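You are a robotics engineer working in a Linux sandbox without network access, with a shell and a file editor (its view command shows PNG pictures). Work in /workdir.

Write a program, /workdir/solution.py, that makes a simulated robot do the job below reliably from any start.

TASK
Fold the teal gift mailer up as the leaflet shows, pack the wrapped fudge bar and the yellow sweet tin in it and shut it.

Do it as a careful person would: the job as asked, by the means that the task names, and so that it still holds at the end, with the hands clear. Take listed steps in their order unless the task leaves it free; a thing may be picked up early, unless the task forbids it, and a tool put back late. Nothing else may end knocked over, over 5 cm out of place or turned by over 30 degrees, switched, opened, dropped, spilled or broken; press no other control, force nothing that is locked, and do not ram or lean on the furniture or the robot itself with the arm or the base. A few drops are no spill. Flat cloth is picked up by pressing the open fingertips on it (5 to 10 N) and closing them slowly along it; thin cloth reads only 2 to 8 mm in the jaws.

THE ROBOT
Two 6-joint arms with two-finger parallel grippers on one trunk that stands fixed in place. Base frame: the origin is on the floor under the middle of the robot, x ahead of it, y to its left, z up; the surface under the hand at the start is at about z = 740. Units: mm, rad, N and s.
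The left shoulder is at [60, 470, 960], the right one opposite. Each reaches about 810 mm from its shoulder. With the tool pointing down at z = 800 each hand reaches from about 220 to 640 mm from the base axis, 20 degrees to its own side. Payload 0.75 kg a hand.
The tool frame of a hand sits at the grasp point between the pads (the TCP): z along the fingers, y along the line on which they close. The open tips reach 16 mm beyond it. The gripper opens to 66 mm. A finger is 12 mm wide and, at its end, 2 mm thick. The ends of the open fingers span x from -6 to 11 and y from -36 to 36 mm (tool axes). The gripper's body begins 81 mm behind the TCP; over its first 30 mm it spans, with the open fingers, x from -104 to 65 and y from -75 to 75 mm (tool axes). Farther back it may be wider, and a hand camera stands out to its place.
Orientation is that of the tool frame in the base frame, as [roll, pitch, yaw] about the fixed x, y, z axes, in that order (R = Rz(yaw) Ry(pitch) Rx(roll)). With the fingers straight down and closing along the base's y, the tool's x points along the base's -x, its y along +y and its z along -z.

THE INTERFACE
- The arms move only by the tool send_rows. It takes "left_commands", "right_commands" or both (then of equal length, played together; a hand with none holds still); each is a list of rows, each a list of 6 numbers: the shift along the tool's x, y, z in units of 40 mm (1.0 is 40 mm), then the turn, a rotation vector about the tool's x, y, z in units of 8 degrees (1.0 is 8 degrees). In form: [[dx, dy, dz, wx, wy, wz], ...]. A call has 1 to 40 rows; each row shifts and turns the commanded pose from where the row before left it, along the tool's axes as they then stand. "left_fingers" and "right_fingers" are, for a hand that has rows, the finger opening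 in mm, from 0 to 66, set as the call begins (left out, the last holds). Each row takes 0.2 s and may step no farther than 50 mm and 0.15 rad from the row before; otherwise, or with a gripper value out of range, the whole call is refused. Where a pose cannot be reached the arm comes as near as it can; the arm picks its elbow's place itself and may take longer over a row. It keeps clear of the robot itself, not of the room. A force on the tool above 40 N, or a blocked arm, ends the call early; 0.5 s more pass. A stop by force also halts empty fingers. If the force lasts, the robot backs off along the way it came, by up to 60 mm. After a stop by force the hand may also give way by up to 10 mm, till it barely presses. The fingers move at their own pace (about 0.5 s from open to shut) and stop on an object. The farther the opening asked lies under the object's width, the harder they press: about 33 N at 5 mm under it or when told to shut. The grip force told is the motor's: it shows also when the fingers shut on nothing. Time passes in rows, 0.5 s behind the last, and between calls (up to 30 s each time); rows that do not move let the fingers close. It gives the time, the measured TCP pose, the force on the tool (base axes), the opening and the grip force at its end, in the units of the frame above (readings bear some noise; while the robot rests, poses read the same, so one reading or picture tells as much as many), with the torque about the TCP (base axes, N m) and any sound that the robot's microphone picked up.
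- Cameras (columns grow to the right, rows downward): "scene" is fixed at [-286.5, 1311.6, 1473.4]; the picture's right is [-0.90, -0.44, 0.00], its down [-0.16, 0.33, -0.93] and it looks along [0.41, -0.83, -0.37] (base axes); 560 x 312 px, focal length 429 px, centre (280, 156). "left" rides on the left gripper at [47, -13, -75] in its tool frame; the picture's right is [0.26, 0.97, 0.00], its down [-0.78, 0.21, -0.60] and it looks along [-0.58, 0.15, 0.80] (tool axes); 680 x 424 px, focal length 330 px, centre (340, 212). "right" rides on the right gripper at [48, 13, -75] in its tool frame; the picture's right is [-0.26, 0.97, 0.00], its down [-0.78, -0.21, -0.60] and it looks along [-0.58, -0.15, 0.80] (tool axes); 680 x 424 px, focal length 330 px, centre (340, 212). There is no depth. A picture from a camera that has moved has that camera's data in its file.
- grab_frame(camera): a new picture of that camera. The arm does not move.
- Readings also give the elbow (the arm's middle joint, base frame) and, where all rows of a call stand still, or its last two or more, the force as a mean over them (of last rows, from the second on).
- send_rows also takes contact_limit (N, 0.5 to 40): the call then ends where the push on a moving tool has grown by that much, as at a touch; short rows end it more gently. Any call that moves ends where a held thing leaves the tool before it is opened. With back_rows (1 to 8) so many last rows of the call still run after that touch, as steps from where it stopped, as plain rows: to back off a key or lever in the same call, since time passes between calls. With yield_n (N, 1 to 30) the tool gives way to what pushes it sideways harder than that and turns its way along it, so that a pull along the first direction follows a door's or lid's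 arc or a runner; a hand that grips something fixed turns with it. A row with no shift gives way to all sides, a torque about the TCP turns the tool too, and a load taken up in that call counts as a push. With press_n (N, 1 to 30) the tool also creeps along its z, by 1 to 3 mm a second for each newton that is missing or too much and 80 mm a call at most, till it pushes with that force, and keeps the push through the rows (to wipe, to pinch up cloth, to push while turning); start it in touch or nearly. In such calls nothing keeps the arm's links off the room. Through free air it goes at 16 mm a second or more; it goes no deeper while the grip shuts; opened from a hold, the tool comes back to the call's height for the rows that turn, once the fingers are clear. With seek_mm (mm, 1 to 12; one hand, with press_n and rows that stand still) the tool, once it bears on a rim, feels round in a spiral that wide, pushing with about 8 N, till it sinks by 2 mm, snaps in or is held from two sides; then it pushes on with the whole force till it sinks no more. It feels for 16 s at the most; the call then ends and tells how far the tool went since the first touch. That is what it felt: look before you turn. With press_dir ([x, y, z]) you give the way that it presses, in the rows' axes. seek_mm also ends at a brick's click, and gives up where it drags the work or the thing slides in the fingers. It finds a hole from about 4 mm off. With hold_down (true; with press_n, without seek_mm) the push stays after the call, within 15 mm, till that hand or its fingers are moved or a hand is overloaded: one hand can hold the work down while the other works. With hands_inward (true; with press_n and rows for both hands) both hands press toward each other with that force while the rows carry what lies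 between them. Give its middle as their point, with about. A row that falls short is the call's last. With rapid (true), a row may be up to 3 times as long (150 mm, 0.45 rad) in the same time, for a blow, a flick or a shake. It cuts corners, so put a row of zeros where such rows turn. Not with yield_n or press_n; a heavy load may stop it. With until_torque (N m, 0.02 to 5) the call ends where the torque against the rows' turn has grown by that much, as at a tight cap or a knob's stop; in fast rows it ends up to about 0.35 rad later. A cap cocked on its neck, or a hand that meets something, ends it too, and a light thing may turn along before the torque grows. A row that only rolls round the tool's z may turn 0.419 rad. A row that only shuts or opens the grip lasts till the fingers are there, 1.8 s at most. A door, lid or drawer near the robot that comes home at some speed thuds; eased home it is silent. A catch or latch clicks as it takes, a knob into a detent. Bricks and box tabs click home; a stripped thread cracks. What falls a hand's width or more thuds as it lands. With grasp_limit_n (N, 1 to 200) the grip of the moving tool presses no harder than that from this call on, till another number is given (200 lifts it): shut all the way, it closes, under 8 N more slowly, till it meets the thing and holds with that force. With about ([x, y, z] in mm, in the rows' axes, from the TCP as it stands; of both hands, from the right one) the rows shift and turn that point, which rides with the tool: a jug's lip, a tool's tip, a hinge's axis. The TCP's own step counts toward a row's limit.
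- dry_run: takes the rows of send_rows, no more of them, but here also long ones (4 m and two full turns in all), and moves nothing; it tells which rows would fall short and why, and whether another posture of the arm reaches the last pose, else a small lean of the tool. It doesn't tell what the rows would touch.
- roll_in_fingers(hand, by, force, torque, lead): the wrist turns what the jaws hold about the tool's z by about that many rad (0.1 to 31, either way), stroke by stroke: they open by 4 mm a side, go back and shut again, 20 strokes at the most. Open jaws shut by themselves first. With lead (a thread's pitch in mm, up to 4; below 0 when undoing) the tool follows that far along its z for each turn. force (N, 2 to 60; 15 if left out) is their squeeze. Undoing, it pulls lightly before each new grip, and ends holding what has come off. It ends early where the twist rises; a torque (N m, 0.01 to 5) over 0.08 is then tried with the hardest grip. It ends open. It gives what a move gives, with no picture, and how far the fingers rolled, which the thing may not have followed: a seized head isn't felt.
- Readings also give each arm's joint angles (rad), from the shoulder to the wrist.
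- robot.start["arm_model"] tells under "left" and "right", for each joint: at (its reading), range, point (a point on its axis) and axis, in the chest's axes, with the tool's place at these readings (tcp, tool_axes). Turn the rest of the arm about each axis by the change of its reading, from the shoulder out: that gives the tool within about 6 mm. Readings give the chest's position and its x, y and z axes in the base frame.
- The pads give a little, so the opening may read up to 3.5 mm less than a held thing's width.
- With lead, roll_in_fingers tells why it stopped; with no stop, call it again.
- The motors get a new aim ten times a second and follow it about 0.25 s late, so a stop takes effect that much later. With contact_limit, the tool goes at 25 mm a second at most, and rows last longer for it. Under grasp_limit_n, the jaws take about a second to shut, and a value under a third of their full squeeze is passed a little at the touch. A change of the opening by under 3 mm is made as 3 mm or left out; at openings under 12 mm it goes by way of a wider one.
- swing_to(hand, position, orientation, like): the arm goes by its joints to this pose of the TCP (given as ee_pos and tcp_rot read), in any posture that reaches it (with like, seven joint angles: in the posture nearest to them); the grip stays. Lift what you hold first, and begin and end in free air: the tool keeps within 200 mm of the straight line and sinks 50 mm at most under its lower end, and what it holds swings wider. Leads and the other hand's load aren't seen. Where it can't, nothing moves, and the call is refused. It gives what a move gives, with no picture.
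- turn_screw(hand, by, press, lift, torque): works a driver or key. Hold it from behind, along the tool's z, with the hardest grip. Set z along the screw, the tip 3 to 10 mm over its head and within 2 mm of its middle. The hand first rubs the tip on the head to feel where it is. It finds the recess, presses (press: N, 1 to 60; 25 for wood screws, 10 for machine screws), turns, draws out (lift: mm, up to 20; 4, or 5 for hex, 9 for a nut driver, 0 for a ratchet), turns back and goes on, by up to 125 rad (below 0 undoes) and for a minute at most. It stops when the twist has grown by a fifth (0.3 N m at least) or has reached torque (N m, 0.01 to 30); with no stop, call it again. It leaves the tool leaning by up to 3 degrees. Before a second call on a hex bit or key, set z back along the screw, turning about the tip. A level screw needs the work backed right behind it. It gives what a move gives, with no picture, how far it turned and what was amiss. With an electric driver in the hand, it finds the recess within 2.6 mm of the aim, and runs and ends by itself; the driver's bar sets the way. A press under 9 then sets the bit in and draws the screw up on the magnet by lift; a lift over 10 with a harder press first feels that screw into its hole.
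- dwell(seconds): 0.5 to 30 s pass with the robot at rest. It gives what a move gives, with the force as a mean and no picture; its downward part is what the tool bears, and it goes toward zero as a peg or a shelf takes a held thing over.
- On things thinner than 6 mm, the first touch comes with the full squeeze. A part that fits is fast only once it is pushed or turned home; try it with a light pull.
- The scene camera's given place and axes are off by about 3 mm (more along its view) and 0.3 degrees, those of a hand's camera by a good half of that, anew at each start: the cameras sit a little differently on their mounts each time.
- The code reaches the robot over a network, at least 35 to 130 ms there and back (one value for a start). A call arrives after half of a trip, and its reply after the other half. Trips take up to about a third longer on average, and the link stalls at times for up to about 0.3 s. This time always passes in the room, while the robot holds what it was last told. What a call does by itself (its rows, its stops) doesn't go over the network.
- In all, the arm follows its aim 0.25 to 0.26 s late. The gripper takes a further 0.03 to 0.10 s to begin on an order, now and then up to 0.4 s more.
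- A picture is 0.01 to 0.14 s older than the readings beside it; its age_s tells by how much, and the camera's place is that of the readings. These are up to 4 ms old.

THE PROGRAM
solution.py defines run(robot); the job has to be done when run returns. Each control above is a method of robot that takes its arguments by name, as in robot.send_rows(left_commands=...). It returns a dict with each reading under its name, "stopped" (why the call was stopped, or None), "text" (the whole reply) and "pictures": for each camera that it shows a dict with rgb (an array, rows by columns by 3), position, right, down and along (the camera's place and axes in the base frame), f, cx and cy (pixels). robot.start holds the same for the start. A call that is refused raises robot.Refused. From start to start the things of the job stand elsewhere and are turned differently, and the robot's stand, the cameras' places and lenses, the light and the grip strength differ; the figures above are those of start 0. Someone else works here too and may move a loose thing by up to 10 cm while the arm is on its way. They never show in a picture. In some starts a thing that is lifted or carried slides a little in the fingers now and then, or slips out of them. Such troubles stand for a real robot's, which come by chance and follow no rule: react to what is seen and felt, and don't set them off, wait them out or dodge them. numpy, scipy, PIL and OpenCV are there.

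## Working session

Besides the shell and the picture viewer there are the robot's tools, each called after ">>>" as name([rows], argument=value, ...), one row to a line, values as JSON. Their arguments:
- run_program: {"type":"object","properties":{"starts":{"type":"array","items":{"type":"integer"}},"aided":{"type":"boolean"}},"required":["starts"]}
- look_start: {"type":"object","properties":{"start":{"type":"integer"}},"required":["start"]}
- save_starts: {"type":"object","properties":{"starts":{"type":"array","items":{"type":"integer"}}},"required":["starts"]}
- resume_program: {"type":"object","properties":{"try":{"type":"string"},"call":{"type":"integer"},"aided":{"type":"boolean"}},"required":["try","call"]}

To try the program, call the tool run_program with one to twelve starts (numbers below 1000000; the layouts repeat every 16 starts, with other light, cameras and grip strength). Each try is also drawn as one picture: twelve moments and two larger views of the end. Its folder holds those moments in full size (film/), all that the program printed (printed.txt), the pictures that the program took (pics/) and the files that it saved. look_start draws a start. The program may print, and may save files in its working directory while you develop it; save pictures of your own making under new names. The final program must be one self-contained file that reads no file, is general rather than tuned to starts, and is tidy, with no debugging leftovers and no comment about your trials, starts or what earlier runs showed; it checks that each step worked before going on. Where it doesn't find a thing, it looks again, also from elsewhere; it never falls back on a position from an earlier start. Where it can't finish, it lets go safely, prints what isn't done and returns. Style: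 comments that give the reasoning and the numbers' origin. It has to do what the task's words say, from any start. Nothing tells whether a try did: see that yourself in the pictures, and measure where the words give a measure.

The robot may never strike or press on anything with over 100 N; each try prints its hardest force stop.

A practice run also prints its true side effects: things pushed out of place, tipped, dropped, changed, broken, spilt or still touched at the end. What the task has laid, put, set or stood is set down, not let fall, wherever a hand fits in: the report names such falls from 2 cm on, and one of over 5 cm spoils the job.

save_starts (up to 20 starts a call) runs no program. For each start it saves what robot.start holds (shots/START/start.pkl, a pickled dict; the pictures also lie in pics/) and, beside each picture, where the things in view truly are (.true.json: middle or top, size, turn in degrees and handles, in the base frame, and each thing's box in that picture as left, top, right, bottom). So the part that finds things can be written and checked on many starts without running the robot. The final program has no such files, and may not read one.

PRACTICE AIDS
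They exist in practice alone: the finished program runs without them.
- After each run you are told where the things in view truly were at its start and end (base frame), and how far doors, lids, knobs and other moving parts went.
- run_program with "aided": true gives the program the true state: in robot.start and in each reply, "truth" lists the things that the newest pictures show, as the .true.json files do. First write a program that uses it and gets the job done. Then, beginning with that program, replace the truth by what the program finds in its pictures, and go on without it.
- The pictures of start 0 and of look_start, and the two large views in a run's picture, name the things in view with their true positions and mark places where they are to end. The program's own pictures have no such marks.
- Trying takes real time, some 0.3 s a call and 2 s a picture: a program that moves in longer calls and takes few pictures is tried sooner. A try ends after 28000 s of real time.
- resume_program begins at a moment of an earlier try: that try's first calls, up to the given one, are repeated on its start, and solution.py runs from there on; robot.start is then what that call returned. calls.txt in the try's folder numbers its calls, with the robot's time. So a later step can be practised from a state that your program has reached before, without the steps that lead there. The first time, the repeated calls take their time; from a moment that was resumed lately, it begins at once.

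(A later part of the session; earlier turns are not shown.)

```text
truly, at the end (base frame, mm): teal gift mailer left wall top middle [374.0, 180.0, 803.0], turned to 87.6 degrees (shut 90.0, open 0.0); teal gift mailer left lid wing middle [374.0, 171.0, 778.0], turned to 91.3 degrees (shut 90.0, open 0.0); teal gift mailer lid middle [368.0, 95.0, 800.0], turned to 91.3 degrees (shut 90.0, open 0.0); teal gift mailer left outer wall middle [374.0, 183.0, 772.0], turned to 89.5 degrees (shut 90.0, open 0.0); teal gift mailer left inner wall middle [373.0, 176.0, 773.0], turned to 91.7 degrees (shut 90.0, open 0.0); teal gift mailer front wall middle [314.0, 99.0, 772.0], turned to 89.2 degrees (shut 90.0, open 0.0); teal gift mailer tuck flap middle [317.0, 98.0, 771.0], turned to 88.2 degrees (shut 90.0, open 0.0); teal gift mailer back wall middle [420.0, 91.0, 772.0], turned to 91.2 degrees (shut 90.0, open 0.0); teal gift mailer right wall top middle [361.0, 10.0, 802.0], turned to 93.6 degrees (shut 90.0, open 0.0); teal gift mailer right lid wing middle [363.0, 18.0, 778.0], turned to 91.7 degrees (shut 90.0, open 0.0); teal gift mailer right inner wall middle [361.0, 14.0, 772.0], turned to 85.7 degrees (shut 90.0, open 0.0); teal gift mailer right outer wall middle [361.0, 6.0, 772.0], turned to 89.6 degrees (shut 90.0, open 0.0); leaflet middle [621.0, -547.0, 873.0], turned -98.0 degrees
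truly, parts that move: teal gift mailer left inner wall turns from 90 (shut) to 0 (open) degrees: 0 at the start, -0.1 to 114.4 on the way, 91.7 at the end; teal gift mailer left back ear turns from 90 (shut) to 0 (open) degrees: 0 at the start, -41.9 to 155.5 on the way, 89.5 at the end; teal gift mailer left wall top turns from 90 (shut) to 0 (open) degrees: 0 at the start, -0.1 to 99.4 on the way, 87.6 at the end; teal gift mailer left outer wall turns from 90 (shut) to 0 (open) degrees: -0 at the start, -0.7 to 90.4 on the way, 89.5 at the end; teal gift mailer left lid wing turns from 90 (shut) to 0 (open) degrees: 0 at the start, -14.2 to 172 on the way, 91.3 at the end; teal gift mailer front wall turns from 90 (shut) to 0 (open) degrees: 0 at the start, 0 to 150.1 on the way, 89.2 at the end; teal gift mailer right outer wall turns from 90 (shut) to 0 (open) degrees: -0 at the start, -0 to 90.4 on the way, 89.6 at the end; teal gift mailer right front ear turns from 90 (shut) to 0 (open) degrees: -0 at the start, -40.8 to 159.4 on the way, 89.5 at the end
done {'lT': 88, 'lFE': 90, 'lW': 91, 'LID': 91, 'lO': 90, 'lI': 92, 'lBE': 90, 'FW': 89, 'TF': 88, 'BW': 91, 'rT': 94, 'rW': 92}
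tries 18 trouble 0

start 202: the program ran to its end; ended at 1188 s after 526 calls; force stops 0; side effects: none; picture: runs/084_start202/film.png
truly, at the start (base frame, mm): teal gift mailer middle [269.0, -87.0, 741.0], turned -93.0 degrees; wrapped fudge bar middle [333.0, 211.0, 749.0], turned 22.0 degrees; teal gift mailer inside top [273.0, -87.0, 743.0], turned -93.0 degrees; yellow sweet tin middle [429.0, 111.0, 749.0], turned 6.0 degrees; teal gift mailer right back ear middle [347.0, -199.0, 741.0], turned to 0.0 degrees (shut 90.0, open 0.0); teal gift mailer back wall middle [353.0, -91.0, 741.0], turned to -0.0 degrees (shut 90.0, open 0.0); teal gift mailer right outer wall middle [264.0, -206.0, 741.0], turned to -0.0 degrees (shut 90.0, open 0.0); teal gift mailer right wall top middle [262.0, -239.0, 741.0], turned to 0.0 degrees (shut 90.0, open 0.0); teal gift mailer right lid wing middle [431.0, -193.0, 741.0], turned to 0.0 degrees (shut 90.0, open 0.0); teal gift mailer lid middle [435.0, -94.0, 741.0], turned to -0.0 degrees (shut 90.0, open 0.0); teal gift mailer right inner wall middle [261.0, -273.0, 741.0], turned to 0.0 degrees (shut 90.0, open 0.0); teal gift mailer left inner wall middle [277.0, 99.0, 741.0], turned to 0.0 degrees (shut 90.0, open 0.0); teal gift mailer left back ear middle [356.0, 18.0, 741.0], turned to 0.0 degrees (shut 90.0, open 0.0); teal gift mailer left wall top middle [276.0, 66.0, 741.0], turned to 0.0 degrees (shut 90.0, open 0.0); teal gift mailer left outer wall middle [274.0, 32.0, 741.0], turned to -0.0 degrees (shut 90.0, open 0.0); teal gift mailer left lid wing middle [440.0, 5.0, 741.0], turned to 0.0 degrees (shut 90.0, open 0.0)
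truly, at the end (base frame, mm): teal gift mailer left wall top middle [381.0, 177.0, 803.0], turned to 86.7 degrees (shut 90.0, open 0.0); teal gift mailer lid middle [371.0, 93.0, 800.0], turned to 91.3 degrees (shut 90.0, open 0.0); teal gift mailer left outer wall middle [382.0, 181.0, 772.0], turned to 89.6 degrees (shut 90.0, open 0.0); teal gift mailer left inner wall middle [381.0, 174.0, 773.0], turned to 92.6 degrees (shut 90.0, open 0.0); teal gift mailer front wall middle [317.0, 100.0, 772.0], turned to 89.2 degrees (shut 90.0, open 0.0); teal gift mailer tuck flap middle [320.0, 99.0, 771.0], turned to 88.2 degrees (shut 90.0, open 0.0); teal gift mailer back wall middle [423.0, 86.0, 772.0], turned to 91.2 degrees (shut 90.0, open 0.0); teal gift mailer right wall top middle [360.0, 8.0, 802.0], turned to 92.7 degrees (shut 90.0, open 0.0); teal gift mailer right lid wing middle [362.0, 17.0, 778.0], turned to 90.9 degrees (shut 90.0, open 0.0); teal gift mailer right inner wall middle [360.0, 12.0, 772.0], turned to 86.7 degrees (shut 90.0, open 0.0); teal gift mailer right outer wall middle [359.0, 5.0, 772.0], turned to 89.6 degrees (shut 90.0, open 0.0); leaflet middle [579.0, -583.0, 873.0], turned -79.0 degrees
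truly, parts that move: teal gift mailer right back ear turns from 90 (shut) to 0 (open) degrees: 0 at the start, -30.6 to 158.7 on the way, 89.5 at the end; teal gift mailer back wall turns from 90 (shut) to 0 (open) degrees: -0 at the start, -0 to 149.4 on the way, 91.2 at the end; teal gift mailer right outer wall turns from 90 (shut) to 0 (open) degrees: -0 at the start, -0 to 90.4 on the way, 89.6 at the end; teal gift mailer right wall top turns from 90 (shut) to 0 (open) degrees: 0 at the start, -0.1 to 97.8 on the way, 92.7 at the end; teal gift mailer right lid wing turns from 90 (shut) to 0 (open) degrees: 0 at the start, 0 to 172 on the way, 90.9 at the end; teal gift mailer lid turns from 90 (shut) to 0 (open) degrees: -0 at the start, -54.4 to 91.4 on the way, 91.3 at the end; teal gift mailer right inner wall turns from 90 (shut) to 0 (open) degrees: 0 at the start, 0 to 120.6 on the way, 86.7 at the end; teal gift mailer left inner wall turns from 90 (shut) to 0 (open) degrees: 0 at the start, 0 to 118 on the way, 92.6 at the end
done {'lT': 87, 'lW': 91, 'LID': 91, 'lO': 90, 'lI': 93, 'lBE': 90, 'FW': 89, 'TF': 88, 'BW': 91, 'rT': 93, 'rW': 91, 'rI': 87}
tries 19 trouble 0

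start 203: the program ran to its end; ended at 937 s after 382 calls; force stops 0; side effects: giftbox front is still touched; giftbox right roll is still touched; picture: runs/084_start203/film.png
truly, at the start (base frame, mm): teal gift mailer middle [287.0, -144.0, 741.0], turned -103.0 degrees; wrapped fudge bar middle [329.0, 167.0, 749.0], turned 12.0 degrees; teal gift mailer inside top [291.0, -145.0, 743.0], turned -103.0 degrees; yellow sweet tin middle [569.0, 105.0, 749.0], turned -5.0 degrees; teal gift mailer back wall middle [369.0, -164.0, 741.0], turned to -0.0 degrees (shut 90.0, open 0.0); teal gift mailer lid middle [449.0, -183.0, 741.0], turned to -0.0 degrees (shut 90.0, open 0.0); teal gift mailer right back ear middle [342.0, -269.0, 741.0], turned to 0.0 degrees (shut 90.0, open 0.0); teal gift mailer right lid wing middle [426.0, -280.0, 741.0], turned to 0.0 degrees (shut 90.0, open 0.0); teal gift mailer right outer wall middle [259.0, -260.0, 741.0], turned to -0.0 degrees (shut 90.0, open 0.0); teal gift mailer left back ear middle [392.0, -58.0, 741.0], turned to 0.0 degrees (shut 90.0, open 0.0); teal gift mailer left lid wing middle [472.0, -86.0, 741.0], turned to 0.0 degrees (shut 90.0, open 0.0); teal gift mailer right wall top middle [251.0, -293.0, 741.0], turned to 0.0 degrees (shut 90.0, open 0.0); teal gift mailer tuck flap middle [525.0, -201.0, 741.0], turned to -0.0 degrees (shut 90.0, open 0.0); teal gift mailer left outer wall middle [314.0, -29.0, 741.0], turned to -0.0 degrees (shut 90.0, open 0.0); teal gift mailer front wall middle [205.0, -125.0, 741.0], turned to -0.0 degrees (shut 90.0, open 0.0); teal gift mailer right inner wall middle [244.0, -325.0, 741.0], turned to 0.0 degrees (shut 90.0, open 0.0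)
truly, at the end (base frame, mm): teal gift mailer middle [397.0, -24.0, 742.0], turned -90.0 degrees; teal gift mailer inside top [401.0, -24.0, 743.0], turned -90.0 degrees; teal gift mailer right front ear middle [365.0, -109.0, 771.0], turned to 89.4 degrees (shut 90.0, open 0.0); teal gift mailer front wall middle [342.0, -24.0, 772.0], turned to 87.9 degrees (shut 90.0, open 0.0); teal gift mailer right inner wall middle [396.0, -106.0, 773.0], turned to 89.2 degrees (shut 90.0, open 0.0); teal gift mailer right wall top middle [396.0, -110.0, 803.0], turned to 90.1 degrees (shut 90.0, open 0.0); teal gift mailer right outer wall middle [396.0, -113.0, 772.0], turned to 89.4 degrees (shut 90.0, open 0.0); teal gift mailer back wall middle [451.0, -25.0, 772.0], turned to 88.7 degrees (shut 90.0, open 0.0); teal gift mailer lid middle [453.0, -25.0, 855.0], turned to -0.1 degrees (shut 90.0, open 0.0); teal gift mailer left front ear middle [366.0, 67.0, 772.0], turned to 73.8 degrees (shut 90.0, open 0.0); teal gift mailer right lid wing middle [452.0, -124.0, 855.0], turned to -0.3 degrees (shut 90.0, open 0.0); teal gift mailer left back ear middle [428.0, 64.0, 771.0], turned to 80.7 degrees (shut 90.0, open 0.0); teal gift mailer left outer wall middle [398.0, 95.0, 744.0], turned to 3.9 degrees (shut 90.0, open 0.0); teal gift mailer tuck flap middle [448.0, -25.0, 933.0], turned to 13.5 degrees (shut 90.0, open 0.0); teal gift mailer left lid wing middle [453.0, 74.0, 855.0], turned to 0.8 degrees (shut 90.0, open 0.0); teal gift mailer left wall top middle [398.0, 128.0, 748.0], turned to 25.2 degrees (shut 90.0, open 0.0)
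truly, parts that move: teal gift mailer back wall turns from 90 (shut) to 0 (open) degrees: -0 at the start, -0 to 149.9 on the way, 88.7 at the end; teal gift mailer lid turns from 90 (shut) to 0 (open) degrees: -0 at the start, -4.1 to 11.9 on the way, -0.1 at the end; teal gift mailer right back ear turns from 90 (shut) to 0 (open) degrees: 0 at the start, -32.4 to 159.5 on the way, 89.4 at the end; teal gift mailer right lid wing turns from 90 (shut) to 0 (open) degrees: 0 at the start, -6.5 to 0.1 on the way, -0.3 at the end; teal gift mailer right outer wall turns from 90 (shut) to 0 (open) degrees: -0 at the start, -0 to 90.4 on the way, 89.4 at the end; teal gift mailer left back ear turns from 90 (shut) to 0 (open) degrees: 0 at the start, -32.4 to 159.1 on the way, 80.7 at the end; teal gift mailer left lid wing turns from 90 (shut) to 0 (open) degrees: 0 at the start, 0 to 12.8 on the way, 0.8 at the end; teal gift mailer right wall top turns from 90 (shut) to 0 (open) degrees: 0 at the start, -0.1 to 98.2 on the way, 90.1 at the end
FAILED raising the left wall did not work [('fold_sides', 2019), ('fold_side', 2009), ('<lambda>', 2261), ('_until', 2281), ('until', 1912)]
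tries 18 trouble 1

start 204: the program ran to its end; ended at 1107 s after 499 calls; force stops 0; side effects: none; picture: runs/084_start204/film.png
truly, at the start (base frame, mm): teal gift mailer middle [349.0, -175.0, 741.0], turned -76.0 degrees; wrapped fudge bar middle [269.0, 102.0, 749.0], turned 1.0 degrees; teal gift mailer inside top [352.0, -174.0, 743.0], turned -76.0 degrees; yellow sweet tin middle [557.0, 113.0, 749.0], turned -1.0 degrees; teal gift mailer right back ear middle [455.0, -259.0, 741.0], turned to 0.0 degrees (shut 90.0, open 0.0); teal gift mailer right outer wall middle [378.0, -290.0, 741.0], turned to -0.0 degrees (shut 90.0, open 0.0); teal gift mailer right wall top middle [386.0, -323.0, 741.0], turned to 0.0 degrees (shut 90.0, open 0.0); teal gift mailer right inner wall middle [395.0, -355.0, 741.0], turned to 0.0 degrees (shut 90.0, open 0.0); teal gift mailer right lid wing middle [535.0, -230.0, 741.0], turned to 0.0 degrees (shut 90.0, open 0.0); teal gift mailer back wall middle [430.0, -154.0, 741.0], turned to -0.0 degrees (shut 90.0, open 0.0); teal gift mailer right front ear middle [295.0, -300.0, 741.0], turned to -0.0 degrees (shut 90.0, open 0.0); teal gift mailer left inner wall middle [302.0, 6.0, 741.0], turned to 0.0 degrees (shut 90.0, open 0.0); teal gift mailer lid middle [510.0, -133.0, 741.0], turned to -0.0 degrees (shut 90.0, open 0.0); teal gift mailer left wall top middle [311.0, -27.0, 741.0], turned to 0.0 degrees (shut 90.0, open 0.0); teal gift mailer front wall middle [267.0, -196.0, 741.0], turned to 0.0 degrees (shut 90.0, open 0.0); teal gift mailer left outer wall middle [319.0, -59.0, 741.0], turned to -0.0 degrees (shut 90.0, open 0.0)
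truly, at the end (base frame, mm): teal gift mailer left wall top middle [379.0, 187.0, 802.0], turned to 92.3 degrees (shut 90.0, open 0.0); teal gift mailer left front ear middle [349.0, 190.0, 771.0], turned to 89.5 degrees (shut 90.0, open 0.0); teal gift mailer lid middle [369.0, 102.0, 800.0], turned to 91.3 degrees (shut 90.0, open 0.0); teal gift mailer left lid wing middle [379.0, 179.0, 778.0], turned to 89.8 degrees (shut 90.0, open 0.0); teal gift mailer left outer wall middle [379.0, 190.0, 772.0], turned to 89.6 degrees (shut 90.0, open 0.0); teal gift mailer left inner wall middle [379.0, 183.0, 772.0], turned to 87.1 degrees (shut 90.0, open 0.0); teal gift mailer front wall middle [315.0, 109.0, 772.0], turned to 89.2 degrees (shut 90.0, open 0.0); teal gift mailer tuck flap middle [318.0, 108.0, 771.0], turned to 88.3 degrees (shut 90.0, open 0.0); teal gift mailer right wall top middle [359.0, 18.0, 803.0], turned to 88.0 degrees (shut 90.0, open 0.0); teal gift mailer back wall middle [421.0, 96.0, 772.0], turned to 91.2 degrees (shut 90.0, open 0.0); teal gift mailer right lid wing middle [361.0, 26.0, 778.0], turned to 92.3 degrees (shut 90.0, open 0.0); teal gift mailer right front ear middle [329.0, 21.0, 771.0], turned to 89.5 degrees (shut 90.0, open 0.0); teal gift mailer right inner wall middle [359.0, 21.0, 773.0], turned to 91.3 degrees (shut 90.0, open 0.0); teal gift mailer right outer wall middle [359.0, 14.0, 772.0], turned to 89.5 degrees (shut 90.0, open 0.0); leaflet middle [621.0, -557.0, 873.0], turned -91.0 degrees
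truly, parts that move: teal gift mailer right back ear turns from 90 (shut) to 0 (open) degrees: 0 at the start, -40.2 to 157.7 on the way, 89.5 at the end; teal gift mailer right outer wall turns from 90 (shut) to 0 (open) degrees: -0 at the start, -0 to 90.4 on the way, 89.5 at the end; teal gift mailer right wall top turns from 90 (shut) to 0 (open) degrees: 0 at the start, -0.1 to 99.5 on the way, 88 at the end; teal gift mailer right inner wall turns from 90 (shut) to 0 (open) degrees: 0 at the start, -0.1 to 121.6 on the way, 91.3 at the end; teal gift mailer right lid wing turns from 90 (shut) to 0 (open) degrees: 0 at the start, 0 to 172 on the way, 92.3 at the end; teal gift mailer back wall turns from 90 (shut) to 0 (open) degrees: -0 at the start, -0 to 152.2 on the way, 91.2 at the end; teal gift mailer right front ear turns from 90 (shut) to 0 (open) degrees: -0 at the start, -54.5 to 160.5 on the way, 89.5 at the end; teal gift mailer left inner wall turns from 90 (shut) to 0 (open) degrees: 0 at the start, -0.2 to 114.5 on the way, 87.1 at the end
done {'lT': 92, 'lFE': 90, 'LID': 91, 'lW': 90, 'lO': 90, 'lI': 87, 'FW': 89, 'TF': 88, 'lBE': 90, 'rT': 88, 'BW': 91, 'rW': 92}
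tries 18 trouble 0

start 205: the program ran to its end; ended at 1138 s after 490 calls; force stops 0; side effects: none; picture: runs/084_start205/film.png
truly, at the start (base frame, mm): teal gift mailer middle [327.0, -157.0, 741.0], turned -77.0 degrees; wrapped fudge bar middle [303.0, 149.0, 749.0], turned 3.0 degrees; teal gift mailer inside top [331.0, -156.0, 743.0], turned -77.0 degrees; yellow sweet tin middle [497.0, 104.0, 749.0], turned 19.0 degrees; teal gift mailer left inner wall middle [285.0, 24.0, 741.0], turned to 0.0 degrees (shut 90.0, open 0.0); teal gift mailer left wall top middle [293.0, -8.0, 741.0], turned to 0.0 degrees (shut 90.0, open 0.0); teal gift mailer left back ear middle [383.0, -33.0, 741.0], turned to 0.0 degrees (shut 90.0, open 0.0); teal gift mailer left outer wall middle [300.0, -41.0, 741.0], turned to -0.0 degrees (shut 90.0, open 0.0); teal gift mailer left lid wing middle [467.0, -23.0, 741.0], turned to 0.0 degrees (shut 90.0, open 0.0); teal gift mailer right outer wall middle [354.0, -273.0, 741.0], turned to -0.0 degrees (shut 90.0, open 0.0); teal gift mailer back wall middle [409.0, -138.0, 741.0], turned to -0.0 degrees (shut 90.0, open 0.0); teal gift mailer right back ear middle [432.0, -244.0, 741.0], turned to 0.0 degrees (shut 90.0, open 0.0); teal gift mailer right wall top middle [361.0, -306.0, 741.0], turned to 0.0 degrees (shut 90.0, open 0.0); teal gift mailer front wall middle [245.0, -176.0, 741.0], turned to 0.0 degrees (shut 90.0, open 0.0); teal gift mailer right front ear middle [271.0, -281.0, 741.0], turned to -0.0 degrees (shut 90.0, open 0.0); teal gift mailer right inner wall middle [369.0, -338.0, 741.0], turned to 0.0 degrees (shut 90.0, open 0.0)
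truly, at the end (base frame, mm): teal gift mailer left wall top middle [384.0, 179.0, 803.0], turned to 86.3 degrees (shut 90.0, open 0.0); teal gift mailer lid middle [374.0, 95.0, 800.0], turned to 91.3 degrees (shut 90.0, open 0.0); teal gift mailer left lid wing middle [384.0, 171.0, 778.0], turned to 90.9 degrees (shut 90.0, open 0.0); teal gift mailer left inner wall middle [383.0, 175.0, 773.0], turned to 93.0 degrees (shut 90.0, open 0.0); teal gift mailer left outer wall middle [384.0, 182.0, 772.0], turned to 89.6 degrees (shut 90.0, open 0.0); teal gift mailer front wall middle [320.0, 101.0, 772.0], turned to 89.2 degrees (shut 90.0, open 0.0); teal gift mailer tuck flap middle [323.0, 101.0, 771.0], turned to 88.3 degrees (shut 90.0, open 0.0); teal gift mailer right wall top middle [363.0, 10.0, 802.0], turned to 94.9 degrees (shut 90.0, open 0.0); teal gift mailer back wall middle [426.0, 88.0, 772.0], turned to 91.2 degrees (shut 90.0, open 0.0); teal gift mailer right inner wall middle [363.0, 13.0, 772.0], turned to 85.5 degrees (shut 90.0, open 0.0); teal gift mailer right outer wall middle [363.0, 7.0, 772.0], turned to 89.6 degrees (shut 90.0, open 0.0); leaflet middle [530.0, -542.0, 873.0], turned -93.0 degrees
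truly, parts that move: teal gift mailer left inner wall turns from 90 (shut) to 0 (open) degrees: 0 at the start, -0.1 to 116.8 on the way, 93 at the end; teal gift mailer left wall top turns from 90 (shut) to 0 (open) degrees: 0 at the start, -0.1 to 99.6 on the way, 86.3 at the end; teal gift mailer left back ear turns from 90 (shut) to 0 (open) degrees: 0 at the start, -34.9 to 159.7 on the way, 89.5 at the end; teal gift mailer left outer wall turns from 90 (shut) to 0 (open) degrees: -0 at the start, -0 to 90.4 on the way, 89.6 at the end; teal gift mailer left lid wing turns from 90 (shut) to 0 (open) degrees: 0 at the start, -13 to 172 on the way, 90.9 at the end; teal gift mailer right outer wall turns from 90 (shut) to 0 (open) degrees: -0 at the start, -0 to 90.4 on the way, 89.6 at the end; teal gift mailer back wall turns from 90 (shut) to 0 (open) degrees: -0 at the start, -0 to 150.6 on the way, 91.2 at the end; teal gift mailer right back ear turns from 90 (shut) to 0 (open) degrees: 0 at the start, -34.9 to 155.7 on the way, 89.5 at the end
done {'lT': 86, 'LID': 91, 'lW': 91, 'lI': 93, 'lO': 90, 'FW': 89, 'TF': 88, 'lBE': 90, 'rT': 95, 'BW': 91, 'rW': 91, 'rFE': 90}
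tries 18 trouble 0

start 206: the program ran to its end; ended at 1100 s after 493 calls; force stops 0; side effects: none; picture: runs/084_start206/film.png
truly, at the start (base frame, mm): teal gift mailer middle [359.0, -160.0, 741.0], turned -118.0 degrees; wrapped fudge bar middle [295.0, 117.0, 749.0], turned 13.0 degrees; teal gift mailer inside top [362.0, -162.0, 743.0], turned -118.0 degrees; yellow sweet tin middle [490.0, 188.0, 749.0], turned -11.0 degrees; teal gift mailer right outer wall middle [303.0, -265.0, 741.0], turned to -0.0 degrees (shut 90.0, open 0.0); teal gift mailer right back ear middle [381.0, -295.0, 741.0], turned to 0.0 degrees (shut 90.0, open 0.0); teal gift mailer back wall middle [433.0, -200.0, 741.0], turned to -0.0 degrees (shut 90.0, open 0.0); teal gift mailer right wall top middle [287.0, -295.0, 741.0], turned to 0.0 degrees (shut 90.0, open 0.0); teal gift mailer right front ear middle [235.0, -217.0, 741.0], turned to -0.0 degrees (shut 90.0, open 0.0); teal gift mailer front wall middle [285.0, -121.0, 741.0], turned to 0.0 degrees (shut 90.0, open 0.0); teal gift mailer right inner wall middle [271.0, -325.0, 741.0], turned to 0.0 degrees (shut 90.0, open 0.0); teal gift mailer left front ear middle [336.0, -26.0, 741.0], turned to -0.0 degrees (shut 90.0, open 0.0); teal gift mailer right lid wing middle [459.0, -326.0, 741.0], turned to 0.0 degrees (shut 90.0, open 0.0); teal gift mailer lid middle [506.0, -238.0, 741.0], turned to -0.0 degrees (shut 90.0, open 0.0); teal gift mailer left inner wall middle [446.0, 4.0, 741.0], turned to 0.0 degrees (shut 90.0, open 0.0); teal gift mailer left back ear middle [482.0, -103.0, 741.0], turned to 0.0 degrees (shut 90.0, open 0.0)
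truly, at the end (base frame, mm): teal gift mailer middle [375.0, 90.0, 741.0], turned -96.0 degrees; teal gift mailer left wall top middle [384.0, 175.0, 803.0], turned to 86.1 degrees (shut 90.0, open 0.0); teal gift mailer left lid wing middle [384.0, 165.0, 778.0], turned to 92.5 degrees (shut 90.0, open 0.0); teal gift mailer lid middle [375.0, 90.0, 800.0], turned to 91.3 degrees (shut 90.0, open 0.0); teal gift mailer left outer wall middle [384.0, 178.0, 772.0], turned to 89.6 degrees (shut 90.0, open 0.0); teal gift mailer left inner wall middle [383.0, 171.0, 773.0], turned to 93.2 degrees (shut 90.0, open 0.0); teal gift mailer front wall middle [321.0, 95.0, 772.0], turned to 89.2 degrees (shut 90.0, open 0.0); teal gift mailer tuck flap middle [324.0, 95.0, 771.0], turned to 88.2 degrees (shut 90.0, open 0.0); teal gift mailer back wall middle [428.0, 85.0, 772.0], turned to 91.2 degrees (shut 90.0, open 0.0); teal gift mailer right wall top middle [366.0, 5.0, 802.0], turned to 93.5 degrees (shut 90.0, open 0.0); teal gift mailer right inner wall middle [367.0, 9.0, 772.0], turned to 85.8 degrees (shut 90.0, open 0.0); teal gift mailer right outer wall middle [366.0, 2.0, 772.0], turned to 89.6 degrees (shut 90.0, open 0.0); leaflet middle [530.0, -603.0, 873.0], turned -98.0 degrees
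truly, parts that move: teal gift mailer right outer wall turns from 90 (shut) to 0 (open) degrees: -0 at the start, -0 to 90.4 on the way, 89.6 at the end; teal gift mailer right back ear turns from 90 (shut) to 0 (open) degrees: 0 at the start, -32.9 to 159.7 on the way, 89.5 at the end; teal gift mailer back wall turns from 90 (shut) to 0 (open) degrees: -0 at the start, -0 to 150.1 on the way, 91.2 at the end; teal gift mailer right wall top turns from 90 (shut) to 0 (open) degrees: 0 at the start, 0 to 98.6 on the way, 93.5 at the end; teal gift mailer right front ear turns from 90 (shut) to 0 (open) degrees: -0 at the start, -47.4 to 157.1 on the way, 89.5 at the end; teal gift mailer front wall turns from 90 (shut) to 0 (open) degrees: 0 at the start, 0 to 151.9 on the way, 89.2 at the end; teal gift mailer right inner wall turns from 90 (shut) to 0 (open) degrees: 0 at the start, -0.1 to 117.7 on the way, 85.8 at the end; teal gift mailer left front ear turns from 90 (shut) to 0 (open) degrees: -0 at the start, -47.4 to 162.1 on the way, 89.5 at the end
done {'lT': 86, 'lFE': 90, 'lW': 92, 'LID': 91, 'lO': 90, 'lI': 93, 'lBE': 90, 'FW': 89, 'TF': 88, 'BW': 91, 'rT': 94, 'rW': 91}
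tries 18 trouble 0

start 207: the program ran to its end; ended at 1142 s after 490 calls; force stops 0; side effects: none; picture: runs/084_start207/film.png
truly, at the start (base frame, mm): teal gift mailer middle [388.0, -135.0, 741.0], turned -111.0 degrees; wrapped fudge bar middle [275.0, 212.0, 749.0], turned -3.0 degrees; teal gift mailer inside top [391.0, -137.0, 743.0], turned -111.0 degrees; yellow sweet tin middle [561.0, 72.0, 749.0], turned -17.0 degrees; teal gift mailer front wall middle [310.0, -105.0, 741.0], turned to 0.0 degrees (shut 90.0, open 0.0); teal gift mailer left front ear middle [350.0, -4.0, 741.0], turned to -0.0 degrees (shut 90.0, open 0.0); teal gift mailer left inner wall middle [455.0, 38.0, 741.0], turned to 0.0 degrees (shut 90.0, open 0.0); teal gift mailer right front ear middle [271.0, -206.0, 741.0], turned to -0.0 degrees (shut 90.0, open 0.0); teal gift mailer left wall top middle [443.0, 7.0, 741.0], turned to 0.0 degrees (shut 90.0, open 0.0); teal gift mailer right outer wall middle [344.0, -246.0, 741.0], turned to -0.0 degrees (shut 90.0, open 0.0); teal gift mailer left outer wall middle [431.0, -25.0, 741.0], turned to -0.0 degrees (shut 90.0, open 0.0); teal gift mailer back wall middle [466.0, -166.0, 741.0], turned to -0.0 degrees (shut 90.0, open 0.0); teal gift mailer right wall top middle [332.0, -278.0, 741.0], turned to 0.0 degrees (shut 90.0, open 0.0); teal gift mailer right back ear middle [425.0, -266.0, 741.0], turned to 0.0 degrees (shut 90.0, open 0.0); teal gift mailer right inner wall middle [320.0, -309.0, 741.0], turned to 0.0 degrees (shut 90.0, open 0.0); teal gift mailer left back ear middle [504.0, -64.0, 741.0], turned to 0.0 degrees (shut 90.0, open 0.0)
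truly, at the end (base frame, mm): teal gift mailer middle [377.0, 89.0, 741.0], turned -97.0 degrees; teal gift mailer left wall top middle [387.0, 174.0, 803.0], turned to 86.2 degrees (shut 90.0, open 0.0); teal gift mailer left lid wing middle [387.0, 165.0, 778.0], turned to 91.1 degrees (shut 90.0, open 0.0); teal gift mailer lid middle [377.0, 89.0, 800.0], turned to 91.2 degrees (shut 90.0, open 0.0); teal gift mailer left outer wall middle [388.0, 177.0, 772.0], turned to 89.6 degrees (shut 90.0, open 0.0); teal gift mailer left inner wall middle [387.0, 170.0, 773.0], turned to 93.1 degrees (shut 90.0, open 0.0); teal gift mailer front wall middle [323.0, 96.0, 772.0], turned to 89.3 degrees (shut 90.0, open 0.0); teal gift mailer tuck flap middle [326.0, 96.0, 771.0], turned to 88.4 degrees (shut 90.0, open 0.0); teal gift mailer back wall middle [429.0, 83.0, 772.0], turned to 91.1 degrees (shut 90.0, open 0.0); teal gift mailer right wall top middle [366.0, 5.0, 802.0], turned to 93.6 degrees (shut 90.0, open 0.0); teal gift mailer right inner wall middle [367.0, 9.0, 772.0], turned to 85.7 degrees (shut 90.0, open 0.0); teal gift mailer right outer wall middle [366.0, 2.0, 772.0], turned to 89.6 degrees (shut 90.0, open 0.0); leaflet middle [549.0, -580.0, 873.0], turned -98.0 degrees
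truly, parts that move: teal gift mailer front wall turns from 90 (shut) to 0 (open) degrees: 0 at the start, 0 to 149.3 on the way, 89.3 at the end; teal gift mailer left front ear turns from 90 (shut) to 0 (open) degrees: -0 at the start, -37.6 to 166.9 on the way, 89.5 at the end; teal gift mailer left inner wall turns from 90 (shut) to 0 (open) degrees: 0 at the start, -0.1 to 120.8 on the way, 93.1 at the end; teal gift mailer right front ear turns from 90 (shut) to 0 (open) degrees: -0 at the start, -37.6 to 156.1 on the way, 89.5 at the end; teal gift mailer left wall top turns from 90 (shut) to 0 (open) degrees: 0 at the start, 0 to 99.6 on the way, 86.2 at the end; teal gift mailer right outer wall turns from 90 (shut) to 0 (open) degrees: -0 at the start, -0.1 to 90.4 on the way, 89.6 at the end; teal gift mailer left outer wall turns from 90 (shut) to 0 (open) degrees: -0 at the start, -0 to 90.4 on the way, 89.6 at the end; teal gift mailer back wall turns from 90 (shut) to 0 (open) degrees: -0 at the start, -0 to 151.1 on the way, 91.1 at the end
done {'lT': 86, 'lFE': 90, 'lW': 91, 'LID': 91, 'lO': 90, 'lI': 93, 'lBE': 90, 'FW': 89, 'TF': 88, 'BW': 91, 'rT': 94, 'rW': 91}
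tries 18 trouble 0
```

```bash
cd /workdir; sed -n '/== raising the left wall/,$p' runs/084_start203/log.txt | cut -c1-200 | head -70; echo; grep -a -B8 "== raising the left wall" runs/084_start203/log.txt | head -10 | cut -c1-200; echo; for f in runs/084_start*/log.txt; do echo $f; grep -a "TROUBLE\|STOP" $f | cut -c1-110; grep -a "^==" $f | uniq -c | awk '$1>1'; done
```

```text
== raising the left wall
304 drop_front:1 o1.8 l[-54  35  34] e[0 0 2] |  | 390,-2,0
305 drop_front:2 o29.9 l[-53  35  35] e[0 0 3] |  | 390,-2,-1
306 drop_front:4 o29.9 l[-53  68  83] e[2 2 0] |  | 390,-2,-1
309 seen 1 0.000 x 389(-1) y -1(+0) yaw -1(+0) lFE 84(+14)
311 take_front.place:4 o33.8 r[-52 -37  35] e[3 1 3] |  | 390,-2,-1
312 take_front.place:4 o34.0 r[-52 -37  34] e[3 1 2] |  | 390,-2,-1
313 take_front.place:4 o34.0 r[-52 -37  34] e[3 1 2] |  | 390,-2,-1
314 take_front.place:4 o34.0 r[-53 -38  34] e[2 0 2] |  | 390,-3,-1 tilt 1
315 take_front.pinch:5 o2.5 r[-55 -38  32] e[-1  0  0] | FW 90 | 392,-10,-5 tilt 1
316 carry_box:3 o2.2 r[-48 -55  32] e[-4  2  0] |  | 398,-25,-3 tilt 1
318 seen 1 0.000 x 398(+1) y -24(+0) yaw -3(-0) lFE 84(+14)
320 raise_side.place:7 l[ -2 214  30] e[-2 -2 -4] |  | 397,-26,-2 tilt 2
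321 raise_side.place:7 l[ -1 215  30] e[-1  0 -3] |  | 397,-26,-2 tilt 2
322 raise_side.place:7 l[  0 216  31] e[ 0  0 -2] |  | 397,-26,-2 tilt 2
323 raise_side.place:7 l[  0 215  33] e[0 0 0] |  | 397,-26,-2 tilt 2
324 raise_side:10 o2.0 r[-53 -39  37] e[-2  1  0] |  | 400,-26,-2 tilt 6
325 raise_side:11 l[  0 175  36] e[ 0  1 -1] |  | 399,-26,-2 tilt 6
326 raise_side:12 o2.0 r[-53 -36  33] e[ 5 12 19] | lO 5 lI 2 | 399,-25,-2 tilt 2
327 raise_side:14 l[  2  30 127] e[2 2 0] | FW 87 lFE 72 | 398,-25,-1
328 raise_side:15 l[  4 186 144] e[4 0 1] | lI -1 | 398,-25,-1
330 seen 1 0.000 x 398(+0) y -23(+0) yaw -1(+0) lO 6(+3) lT 14? lI 5? lFE 84(+12)
332 seen 2 0.001 x 398(+0) y -23(+0) yaw -1(+0) lO 4(+1) lT 17? lI 5? lFE 84(+12)
== raising the left wall
333 raise_side.travel:6 l[  0 212  78] e[ 0 -3  5] | lO 3 lT 24 rI 91 | 398,-25,-1
334 raise_side.place:7 l[ -1 215  34] e[-1 -1  1] |  | 398,-25,-1
335 raise_side.place:7 l[  0 215  34] e[ 0 -1  0] |  | 398,-25,-1
336 raise_side:10 o2.0 r[-56 -37  37] e[-4  1 -1] |  | 398,-25,-1 tilt 6
337 raise_side:11 l[  2 174  39] e[2 1 1] |  | 398,-25,-1 tilt 6
338 raise_side:12 o2.0 r[-56 -35  32] e[ 4 11 18] | FW 88 | 397,-25,0
339 raise_side:14 l[  4  30 129] e[4 1 2] |  | 397,-25,0
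340 raise_side:15 l[  4 187 141] e[ 4  1 -1] |  | 397,-25,0
342 seen 1 0.000 x 397(+0) y -23(+0) yaw -0(+0) lO 6(+2) lT 15? lI 5? lFE 84(+11)
344 seen 2 0.000 x 397(+0) y -23(+0) yaw -0(+0) lO 6(+1) lT 16? lI 7? lFE 84(+11)
== raising the left wall
347 raise_side.place:7 l[ -2 215  32] e[-2 -1 -1] |  | 397,-25,0
348 raise_side.place:7 l[ -2 215  32] e[-2  0 -2] |  | 397,-25,0
349 raise_side.place:7 l[  0 215  33] e[ 0 -1  0] |  | 397,-25,0
350 raise_side:10 o1.8 r[-55 -37  37] e[-4  2  0] |  | 398,-25,-1 tilt 6
351 raise_side:11 l[  1 174  38] e[1 0 1] |  | 398,-25,-1 tilt 6
352 raise_side:12 o2.0 r[-55 -34  32] e[ 5 12 18] |  | 398,-24,0
353 raise_side:14 l[  2  30 130] e[2 2 4] |  | 398,-24,0
354 raise_side:15 l[  4 187 145] e[4 1 2] |  | 398,-24,0
356 seen 1 0.000 x 397(+0) y -22(+0) yaw -0(+0) lO 6(+2) lT 16? lI 5? lFE 84(+11)
358 seen 2 0.000 x 398(+1) y -23(-0) yaw -0(+0) lO 5(+1) lT 18? lI 6? lFE 84(+11)
== raising the left wall
360 raise_side.place:7 l[ -3 213  35] e[-3 -3  2] |  | 397,-24,0
361 raise_side.place:7 l[ -1 214  33] e[-1 -1  0] |  | 397,-24,0
362 raise_side.place:7 l[  0 216  33] e[0 1 0] |  | 397,-24,0
363 raise_side:10 o1.8 r[-56 -37  37] e[-3  2 -1] |  | 398,-25,-1 tilt 6
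364 raise_side:11 l[  2 174  38] e[2 0 1] | lT 23 | 398,-25,-1 tilt 6
365 raise_side:12 o2.0 r[-55 -33  32] e[ 5 12 18] |  | 398,-24,-1
366 raise_side:14 l[  4  30 127] e[4 2 1] | lFE 73 rI 90 | 398,-24,-1
367 raise_side:15 l[  4 188 142] e[4 2 0] |  | 398,-25,-1
369 seen 1 0.000 x 397(-0) y -23(+0) yaw -1(+0) lO 6(+2) lT 16? lI 6? lFE 84(+11)
371 seen 2 0.002 x 397(-0) y -22(+1) yaw -1(+0) lO 6 lT 16? lI 6? lFE 84(+11)
== raising the left wall
373 raise_side.place:7 l[  0 215  34] e[0 0 0] | lT 25 rT 90 | 397,-25,0
374 raise_side:10 o1.8 r[-55 -38  37] e[-4  1 -1] |  | 397,-25,-1 tilt 5
375 raise_side:11 l[  0 174  36] e[ 0  1 -2] |  | 397,-25,-1 tilt 6
376 raise_side:12 o2.0 r[-56 -34  32] e[ 4 12 18] |  | 397,-24,0
377 raise_side:14 l[  2  30 126] e[2 2 0] |  | 397,-24,-1
378 raise_side:15 l[  1 186 143] e[1 0 1] |  | 397,-24,0
380 seen 1 0.000 x 397(+0) y -23(+0) yaw -0(+0) lO 6(+2) lT 17? lI 6? lFE 84(+10)
382 seen 2 0.000 x 397(+0) y -23(+0) yaw -1(+0) lO 5(+1) lT 18? lI 6? lFE 84(+10)
TROUBLE raising the left wall did not work
FAILED raising the left wall did not work [('fold_sides', 2019), ('fold_side', 2009), ('<lambda>', 2261), ('_until', 2281), ('until', 1912)]

294 lock_side:15 o13.0 r[  6 -85  37] e[4 4 0] |  | 390,0,0 tilt 1
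295 lock_side:18 o29.9 r[  1 -83  86] e[3 2 1] |  | 390,-1,0 tilt 1
297 press.place:2 r[ -1 -82  74] e[1 0 0] |  | 390,-1,0 tilt 2
298 press_top.press:4 r[  1 -84  64] e[15 11 25] | FW 87 BW 88 rT 88 rI 92 | 389,-1,-1
299 press_top.let_go:5 r[  1 -85 102] e[ 1  0 -2] |  | 389,-1,-1
301 seen 1 0.002 x 388(-0) y 2(+1) yaw -0(+0) FW 88(+0) BW 88(+0) lFE 84(+14) rO 88 rT 87? rI 93(+2)? rFE 83(-6)
303 seen 2 0.001 x 388(-1) y 2(+1) yaw -0(+0) FW 88(+1) BW 88(+0) lFE 84(+14) rO 89(-1) rT 95(+7)? rI 92(+0)? rFE 83(-6)
mark locking the right wall 303
== raising the left wall
--

runs/084_start196/log.txt
   STOP 273 stopped in row 3 (right hand): the held thing left the tool; the commanded pose is now the measure
   STOP 276 stopped in row 1 (right hand): the held thing left the tool; the commanded pose is now the measure
TROUBLE the tin is not in the fingers
runs/084_start197/log.txt
   STOP 260 stopped in row 4 (right hand): the held thing left the tool; the commanded pose is now the measure
   STOP 262 stopped in row 1 (right hand): the held thing left the tool; the commanded pose is now the measure
runs/084_start198/log.txt
   STOP 343 stopped in row 3 (left hand): the held thing left the tool; the commanded pose is now the measured
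   STOP 346 stopped in row 1 (left hand): the held thing left the tool; the commanded pose is now the measured
TROUBLE the fudge bar is not in the fingers
   STOP 515 stopped in row 8 (left hand): the held thing left the tool; the commanded pose is now the measured
      2 == bending the front wall
runs/084_start199/log.txt
   STOP 272 stopped in row 4 (right hand): the held thing left the tool; the commanded pose is now the measure
   STOP 274 stopped in row 1 (right hand): the held thing left the tool; the commanded pose is now the measure
   STOP 326 stopped in row 5 (left hand): the held thing left the tool; the commanded pose is now the measured
   STOP 329 stopped in row 1 (left hand): the held thing left the tool; the commanded pose is now the measured
runs/084_start200/log.txt
   STOP 284 stopped in row 1 (right hand): the held thing left the tool; the commanded pose is now the measure
   STOP 333 stopped in row 8 (left hand): the held thing left the tool; the commanded pose is now the measured
   STOP 335 stopped in row 1 (left hand): the held thing left the tool; the commanded pose is now the measured
TROUBLE the tin is not in the fingers
      2 == bending the front wall
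runs/084_start201/log.txt
   STOP 269 stopped in row 1 (right hand): the held thing left the tool; the commanded pose is now the measure
   STOP 333 stopped in row 5 (left hand): the held thing left the tool; the commanded pose is now the measured
   STOP 335 stopped in row 1 (left hand): the held thing left the tool; the commanded pose is now the measured
   STOP 336 stopped in row 1 (left hand): the held thing left the tool; the commanded pose is now the measured
   STOP 338 stopped in row 1 (left hand): the held thing left the tool; the commanded pose is now the measured
runs/084_start202/log.txt
   STOP 304 stopped in row 4 (right hand): the held thing left the tool; the commanded pose is now the measure
   STOP 359 stopped in row 1 (left hand): the held thing left the tool; the commanded pose is now the measured
   STOP 361 stopped in row 1 (left hand): the held thing left the tool; the commanded pose is now the measured
      2 == bending the front wall
runs/084_start203/log.txt
   STOP 284 stopped in row 4 (right hand): the held thing left the tool; the commanded pose is now the measure
   STOP 286 stopped in row 1 (right hand): the held thing left the tool; the commanded pose is now the measure
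TROUBLE raising the left wall did not work
      2 == folding the left back ear
      5 == raising the left wall
runs/084_start204/log.txt
   STOP 278 stopped in row 3 (right hand): the held thing left the tool; the commanded pose is now the measure
   STOP 280 stopped in row 1 (right hand): the held thing left the tool; the commanded pose is now the measure
   STOP 282 stopped in row 1 (right hand): the held thing left the tool; the commanded pose is now the measure
   STOP 335 stopped in row 3 (left hand): the held thing left the tool; the commanded pose is now the measured
   STOP 337 stopped in row 1 (left hand): the held thing left the tool; the commanded pose is now the measured
   STOP 339 stopped in row 1 (left hand): the held thing left the tool; the commanded pose is now the measured
runs/084_start205/log.txt
   STOP 323 stopped in row 1 (left hand): the held thing left the tool; the commanded pose is now the measured
   STOP 324 stopped in row 1 (left hand): the held thing left the tool; the commanded pose is now the measured
runs/084_start206/log.txt
   STOP 268 stopped in row 7 (right hand): the held thing left the tool; the commanded pose is now the measure
   STOP 270 stopped in row 1 (right hand): the held thing left the tool; the commanded pose is now the measure
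   STOP 320 stopped in row 5 (left hand): the held thing left the tool; the commanded pose is now the measured
   STOP 322 stopped in row 1 (left hand): the held thing left the tool; the commanded pose is now the measured
runs/084_start207/log.txt
   STOP 320 stopped in row 1 (left hand): the held thing left the tool; the commanded pose is now the measured
```

```bash
cd /workdir; sed -n '/== folding the left front ear/,/== raising the right wall/p' runs/084_start203/log.txt | cut -c1-200; ls runs/084_start203 runs/084_start203/pics | head -30
```

```text
== folding the left front ear
187 seen 1 0.003 x 407(+0) y -69(+5) yaw 73(+0) rFE -16(-4)
189 take_front.place:4 o33.7 r[-52 -37  33] e[2 1 1] |  | 407,-76,73
190 take_front.place:4 o33.7 r[-54 -36  33] e[1 2 1] |  | 407,-76,73
191 take_front.place:4 o33.7 r[-55 -38  32] e[-1  0  0] |  | 407,-76,73
192 take_front.pinch:5 o2.0 r[-54 -38  32] e[1 0 0] | FW 87 BW 85 | 408,-71,74
193 carry_box:3 o1.8 r[-5 53 32] e[ 1 -4  0] | BW 84 | 411,-23,0
195 seen 1 0.000 x 412(+1) y -22(+0) yaw 0(+0) rFE -16(-4)
197 fold_ear.place:16 l[-96 124  25] e[-4  4 -1] |  | 411,-22,0
198 fold_ear.place:16 l[-93 122  25] e[-1  1 -1] |  | 411,-22,0
199 fold_ear.place:16 l[-91 121  24] e[ 0  0 -2] |  | 411,-22,0
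200 fold_ear.place:16 l[-92 121  24] e[ 0  1 -2] |  | 411,-22,0
201 fold_ear:17 l[-33  53  18] e[6 1 0] | lFE 158 | 412,-23,-1
202 fold_ear:18 l[-24 142  57] e[ 2 -2  0] | lFE 81 | 412,-22,-1
205 seen 1 0.004 x 412(+0) y -19(+1) yaw -0(+0) lFE 85(+4)? rFE -16(-4)
207 seen 2 0.002 x 412(+0) y -19(+1) yaw -0(+0) lFE 84(+3)? rFE -16(-4)
mark folding the left front ear 207
== folding the left back ear
209 fold_ear.place:16 l[ 91 122  27] e[0 1 0] |  | 412,-21,0
210 fold_ear:17 l[74 78 23] e[35 27  6] | BW 96 LID -1 lO -3 lT 1 lBE 49 lW 13 | 423,-36,-10 tilt 1
211 fold_ear:18 l[ 26 145  51] e[ 3 -3  0] | BW 88 lO -2 lBE 23 lW 1 | 410,-23,0 tilt 1
213 seen 1 0.000 x 409(-1) y -21(-0) yaw -1(-0) lBE 22(-1) rFE -16(-4)
== folding the left back ear
215 fold_ear.place:16 l[ 88 120  25] e[-2  0 -4] |  | 410,-21,0
216 fold_ear.place:16 l[ 90 119  29] e[ 0 -1 -1] |  | 410,-21,0
217 fold_ear.place:16 l[ 92 120  28] e[ 2  0 -2] |  | 410,-21,0
218 fold_ear.place:16 l[ 91 121  30] e[1 0 0] |  | 410,-21,0
219 fold_ear:17 l[37 51 17] e[-1 -1  1] | BW 77 LID 1 lBE 159 | 411,-21,-1
220 fold_ear:18 l[ 21 148  51] e[-1  0  3] | lO 0 lFE 70 lBE 81 | 410,-20,0
222 seen 1 0.000 x 411(+1) y -19(-0) yaw 0(+0) lFE 84(+14) lBE 83(+2) rFE -16(-4)
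mark folding the left back ear 222
== folding the right front ear
223 drop_front:1 o1.8 r[-57 -36  31] e[ 4  3 -1] |  | 410,-20,0
224 drop_front:2 o29.9 r[-57 -35  31] e[ 4  4 -1] | FW 84 | 410,-20,0
225 drop_front:4 o29.9 r[-62 -54  88] e[ 1 -2 -3] |  | 410,-20,0
228 seen 1 0.000 x 410(-0) y -19(+0) yaw 0(+0) FW 88(+5) lFE 84(+14)
230 take_front.place:4 o34.0 l[-55  40  32] e[-1  2  0] |  | 410,-20,0
231 take_front.place:4 o34.0 l[-54  38  33] e[1 0 0] |  | 410,-20,0
232 take_front.pinch:5 o1.8 l[-54  37  33] e[ 1 -1  0] | FW 87 | 412,-20,0
233 carry_box:3 o1.8 l[-53 148  34] e[0 0 2] |  | 413,90,0 tilt 1
235 seen 1 0.001 x 412(-1) y 93(+0) yaw 0(+0) lFE 84(+14)
237 fold_ear.place:16 r[ -88 -123   27] e[ 1 -2 -2] |  | 412,91,0 tilt 1
238 fold_ear.place:16 r[ -88 -120   28] e[ 2  0 -1] |  | 412,91,0 tilt 1
239 fold_ear.place:16 r[ -89 -119   30] e[0 2 0] |  | 413,91,0 tilt 1
240 fold_ear.place:16 r[ -88 -121   29] e[1 0 0] |  | 413,91,0 tilt 1
241 fold_ear:17 r[-31 -53  18] e[ 6 -2  2] | rFE 154 | 415,94,0 tilt 1
242 fold_ear:18 r[ -24 -144   54] e[0 0 0] | rFE 79 | 415,94,0 tilt 1
245 seen 1 0.000 x 414(-3) y 95(-0) yaw 0(+0) lFE 84(+14) rFE 84(+6)?
247 seen 2 0.001 x 414(-2) y 95(-0) yaw 1(+0) lFE 84(+14) rFE 84(+6)?
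mark folding the right front ear 247
== folding the right back ear
249 fold_ear.place:16 r[  92 -120   21] e[-2  1  1] | FW 85 | 415,94,0 tilt 2
250 fold_ear.place:16 r[  94 -119   20] e[-1  1 -1] |  | 415,94,0 tilt 2
251 fold_ear.place:16 r[  95 -121   19] e[ 0  0 -2] |  | 415,94,0 tilt 2
252 fold_ear.place:16 r[  95 -121   21] e[ 0 -1  0] |  | 415,94,0 tilt 2
253 fold_ear:17 r[ 42 -51  19] e[1 1 0] | BW 74 rBE 160 | 416,95,1 tilt 2
254 fold_ear:18 r[  30 -149   55] e[ 4 -1  0] | rBE 81 | 416,95,1 tilt 2
256 seen 1 0.000 x 418(+1) y 95(-1) yaw 0(-0) lFE 84(+14) rFE 84(+6) rBE 85(+3)
mark folding the right back ear 256
== standing the back wall up
258 stand_back:13 r[ 12 -66 142] e[ 6 -2  2] | BW 93 LID 4 | 415,93,0 tilt 2
259 stand_back:14 r[  73 -132  185] e[ 4 -1  1] | BW 87 LID 2 | 415,93,0 tilt 3
261 seen 1 0.000 x 414(-3) y 94(-0) yaw 0(+0) BW 84(-3) LID 2(+1) lFE 84(+14) rFE 85(+6)
mark standing the back wall up 261
mark 4 261
== raising the right wall
runs/084_start203:
calls.txt
film
film.png
log.pkl
log.txt
pics
printed.txt
sights.pkl
solution.py
states.pkl

runs/084_start203/pics:
000_left.json
000_left.png
000_right.json
000_right.png
000_scene.json
000_scene.png
003_right.json
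003_right.png
006_right.json
006_right.png
008_right.json
008_right.png
011_right.json
011_right.png
013_right.json
013_right.png
016_right.json
```

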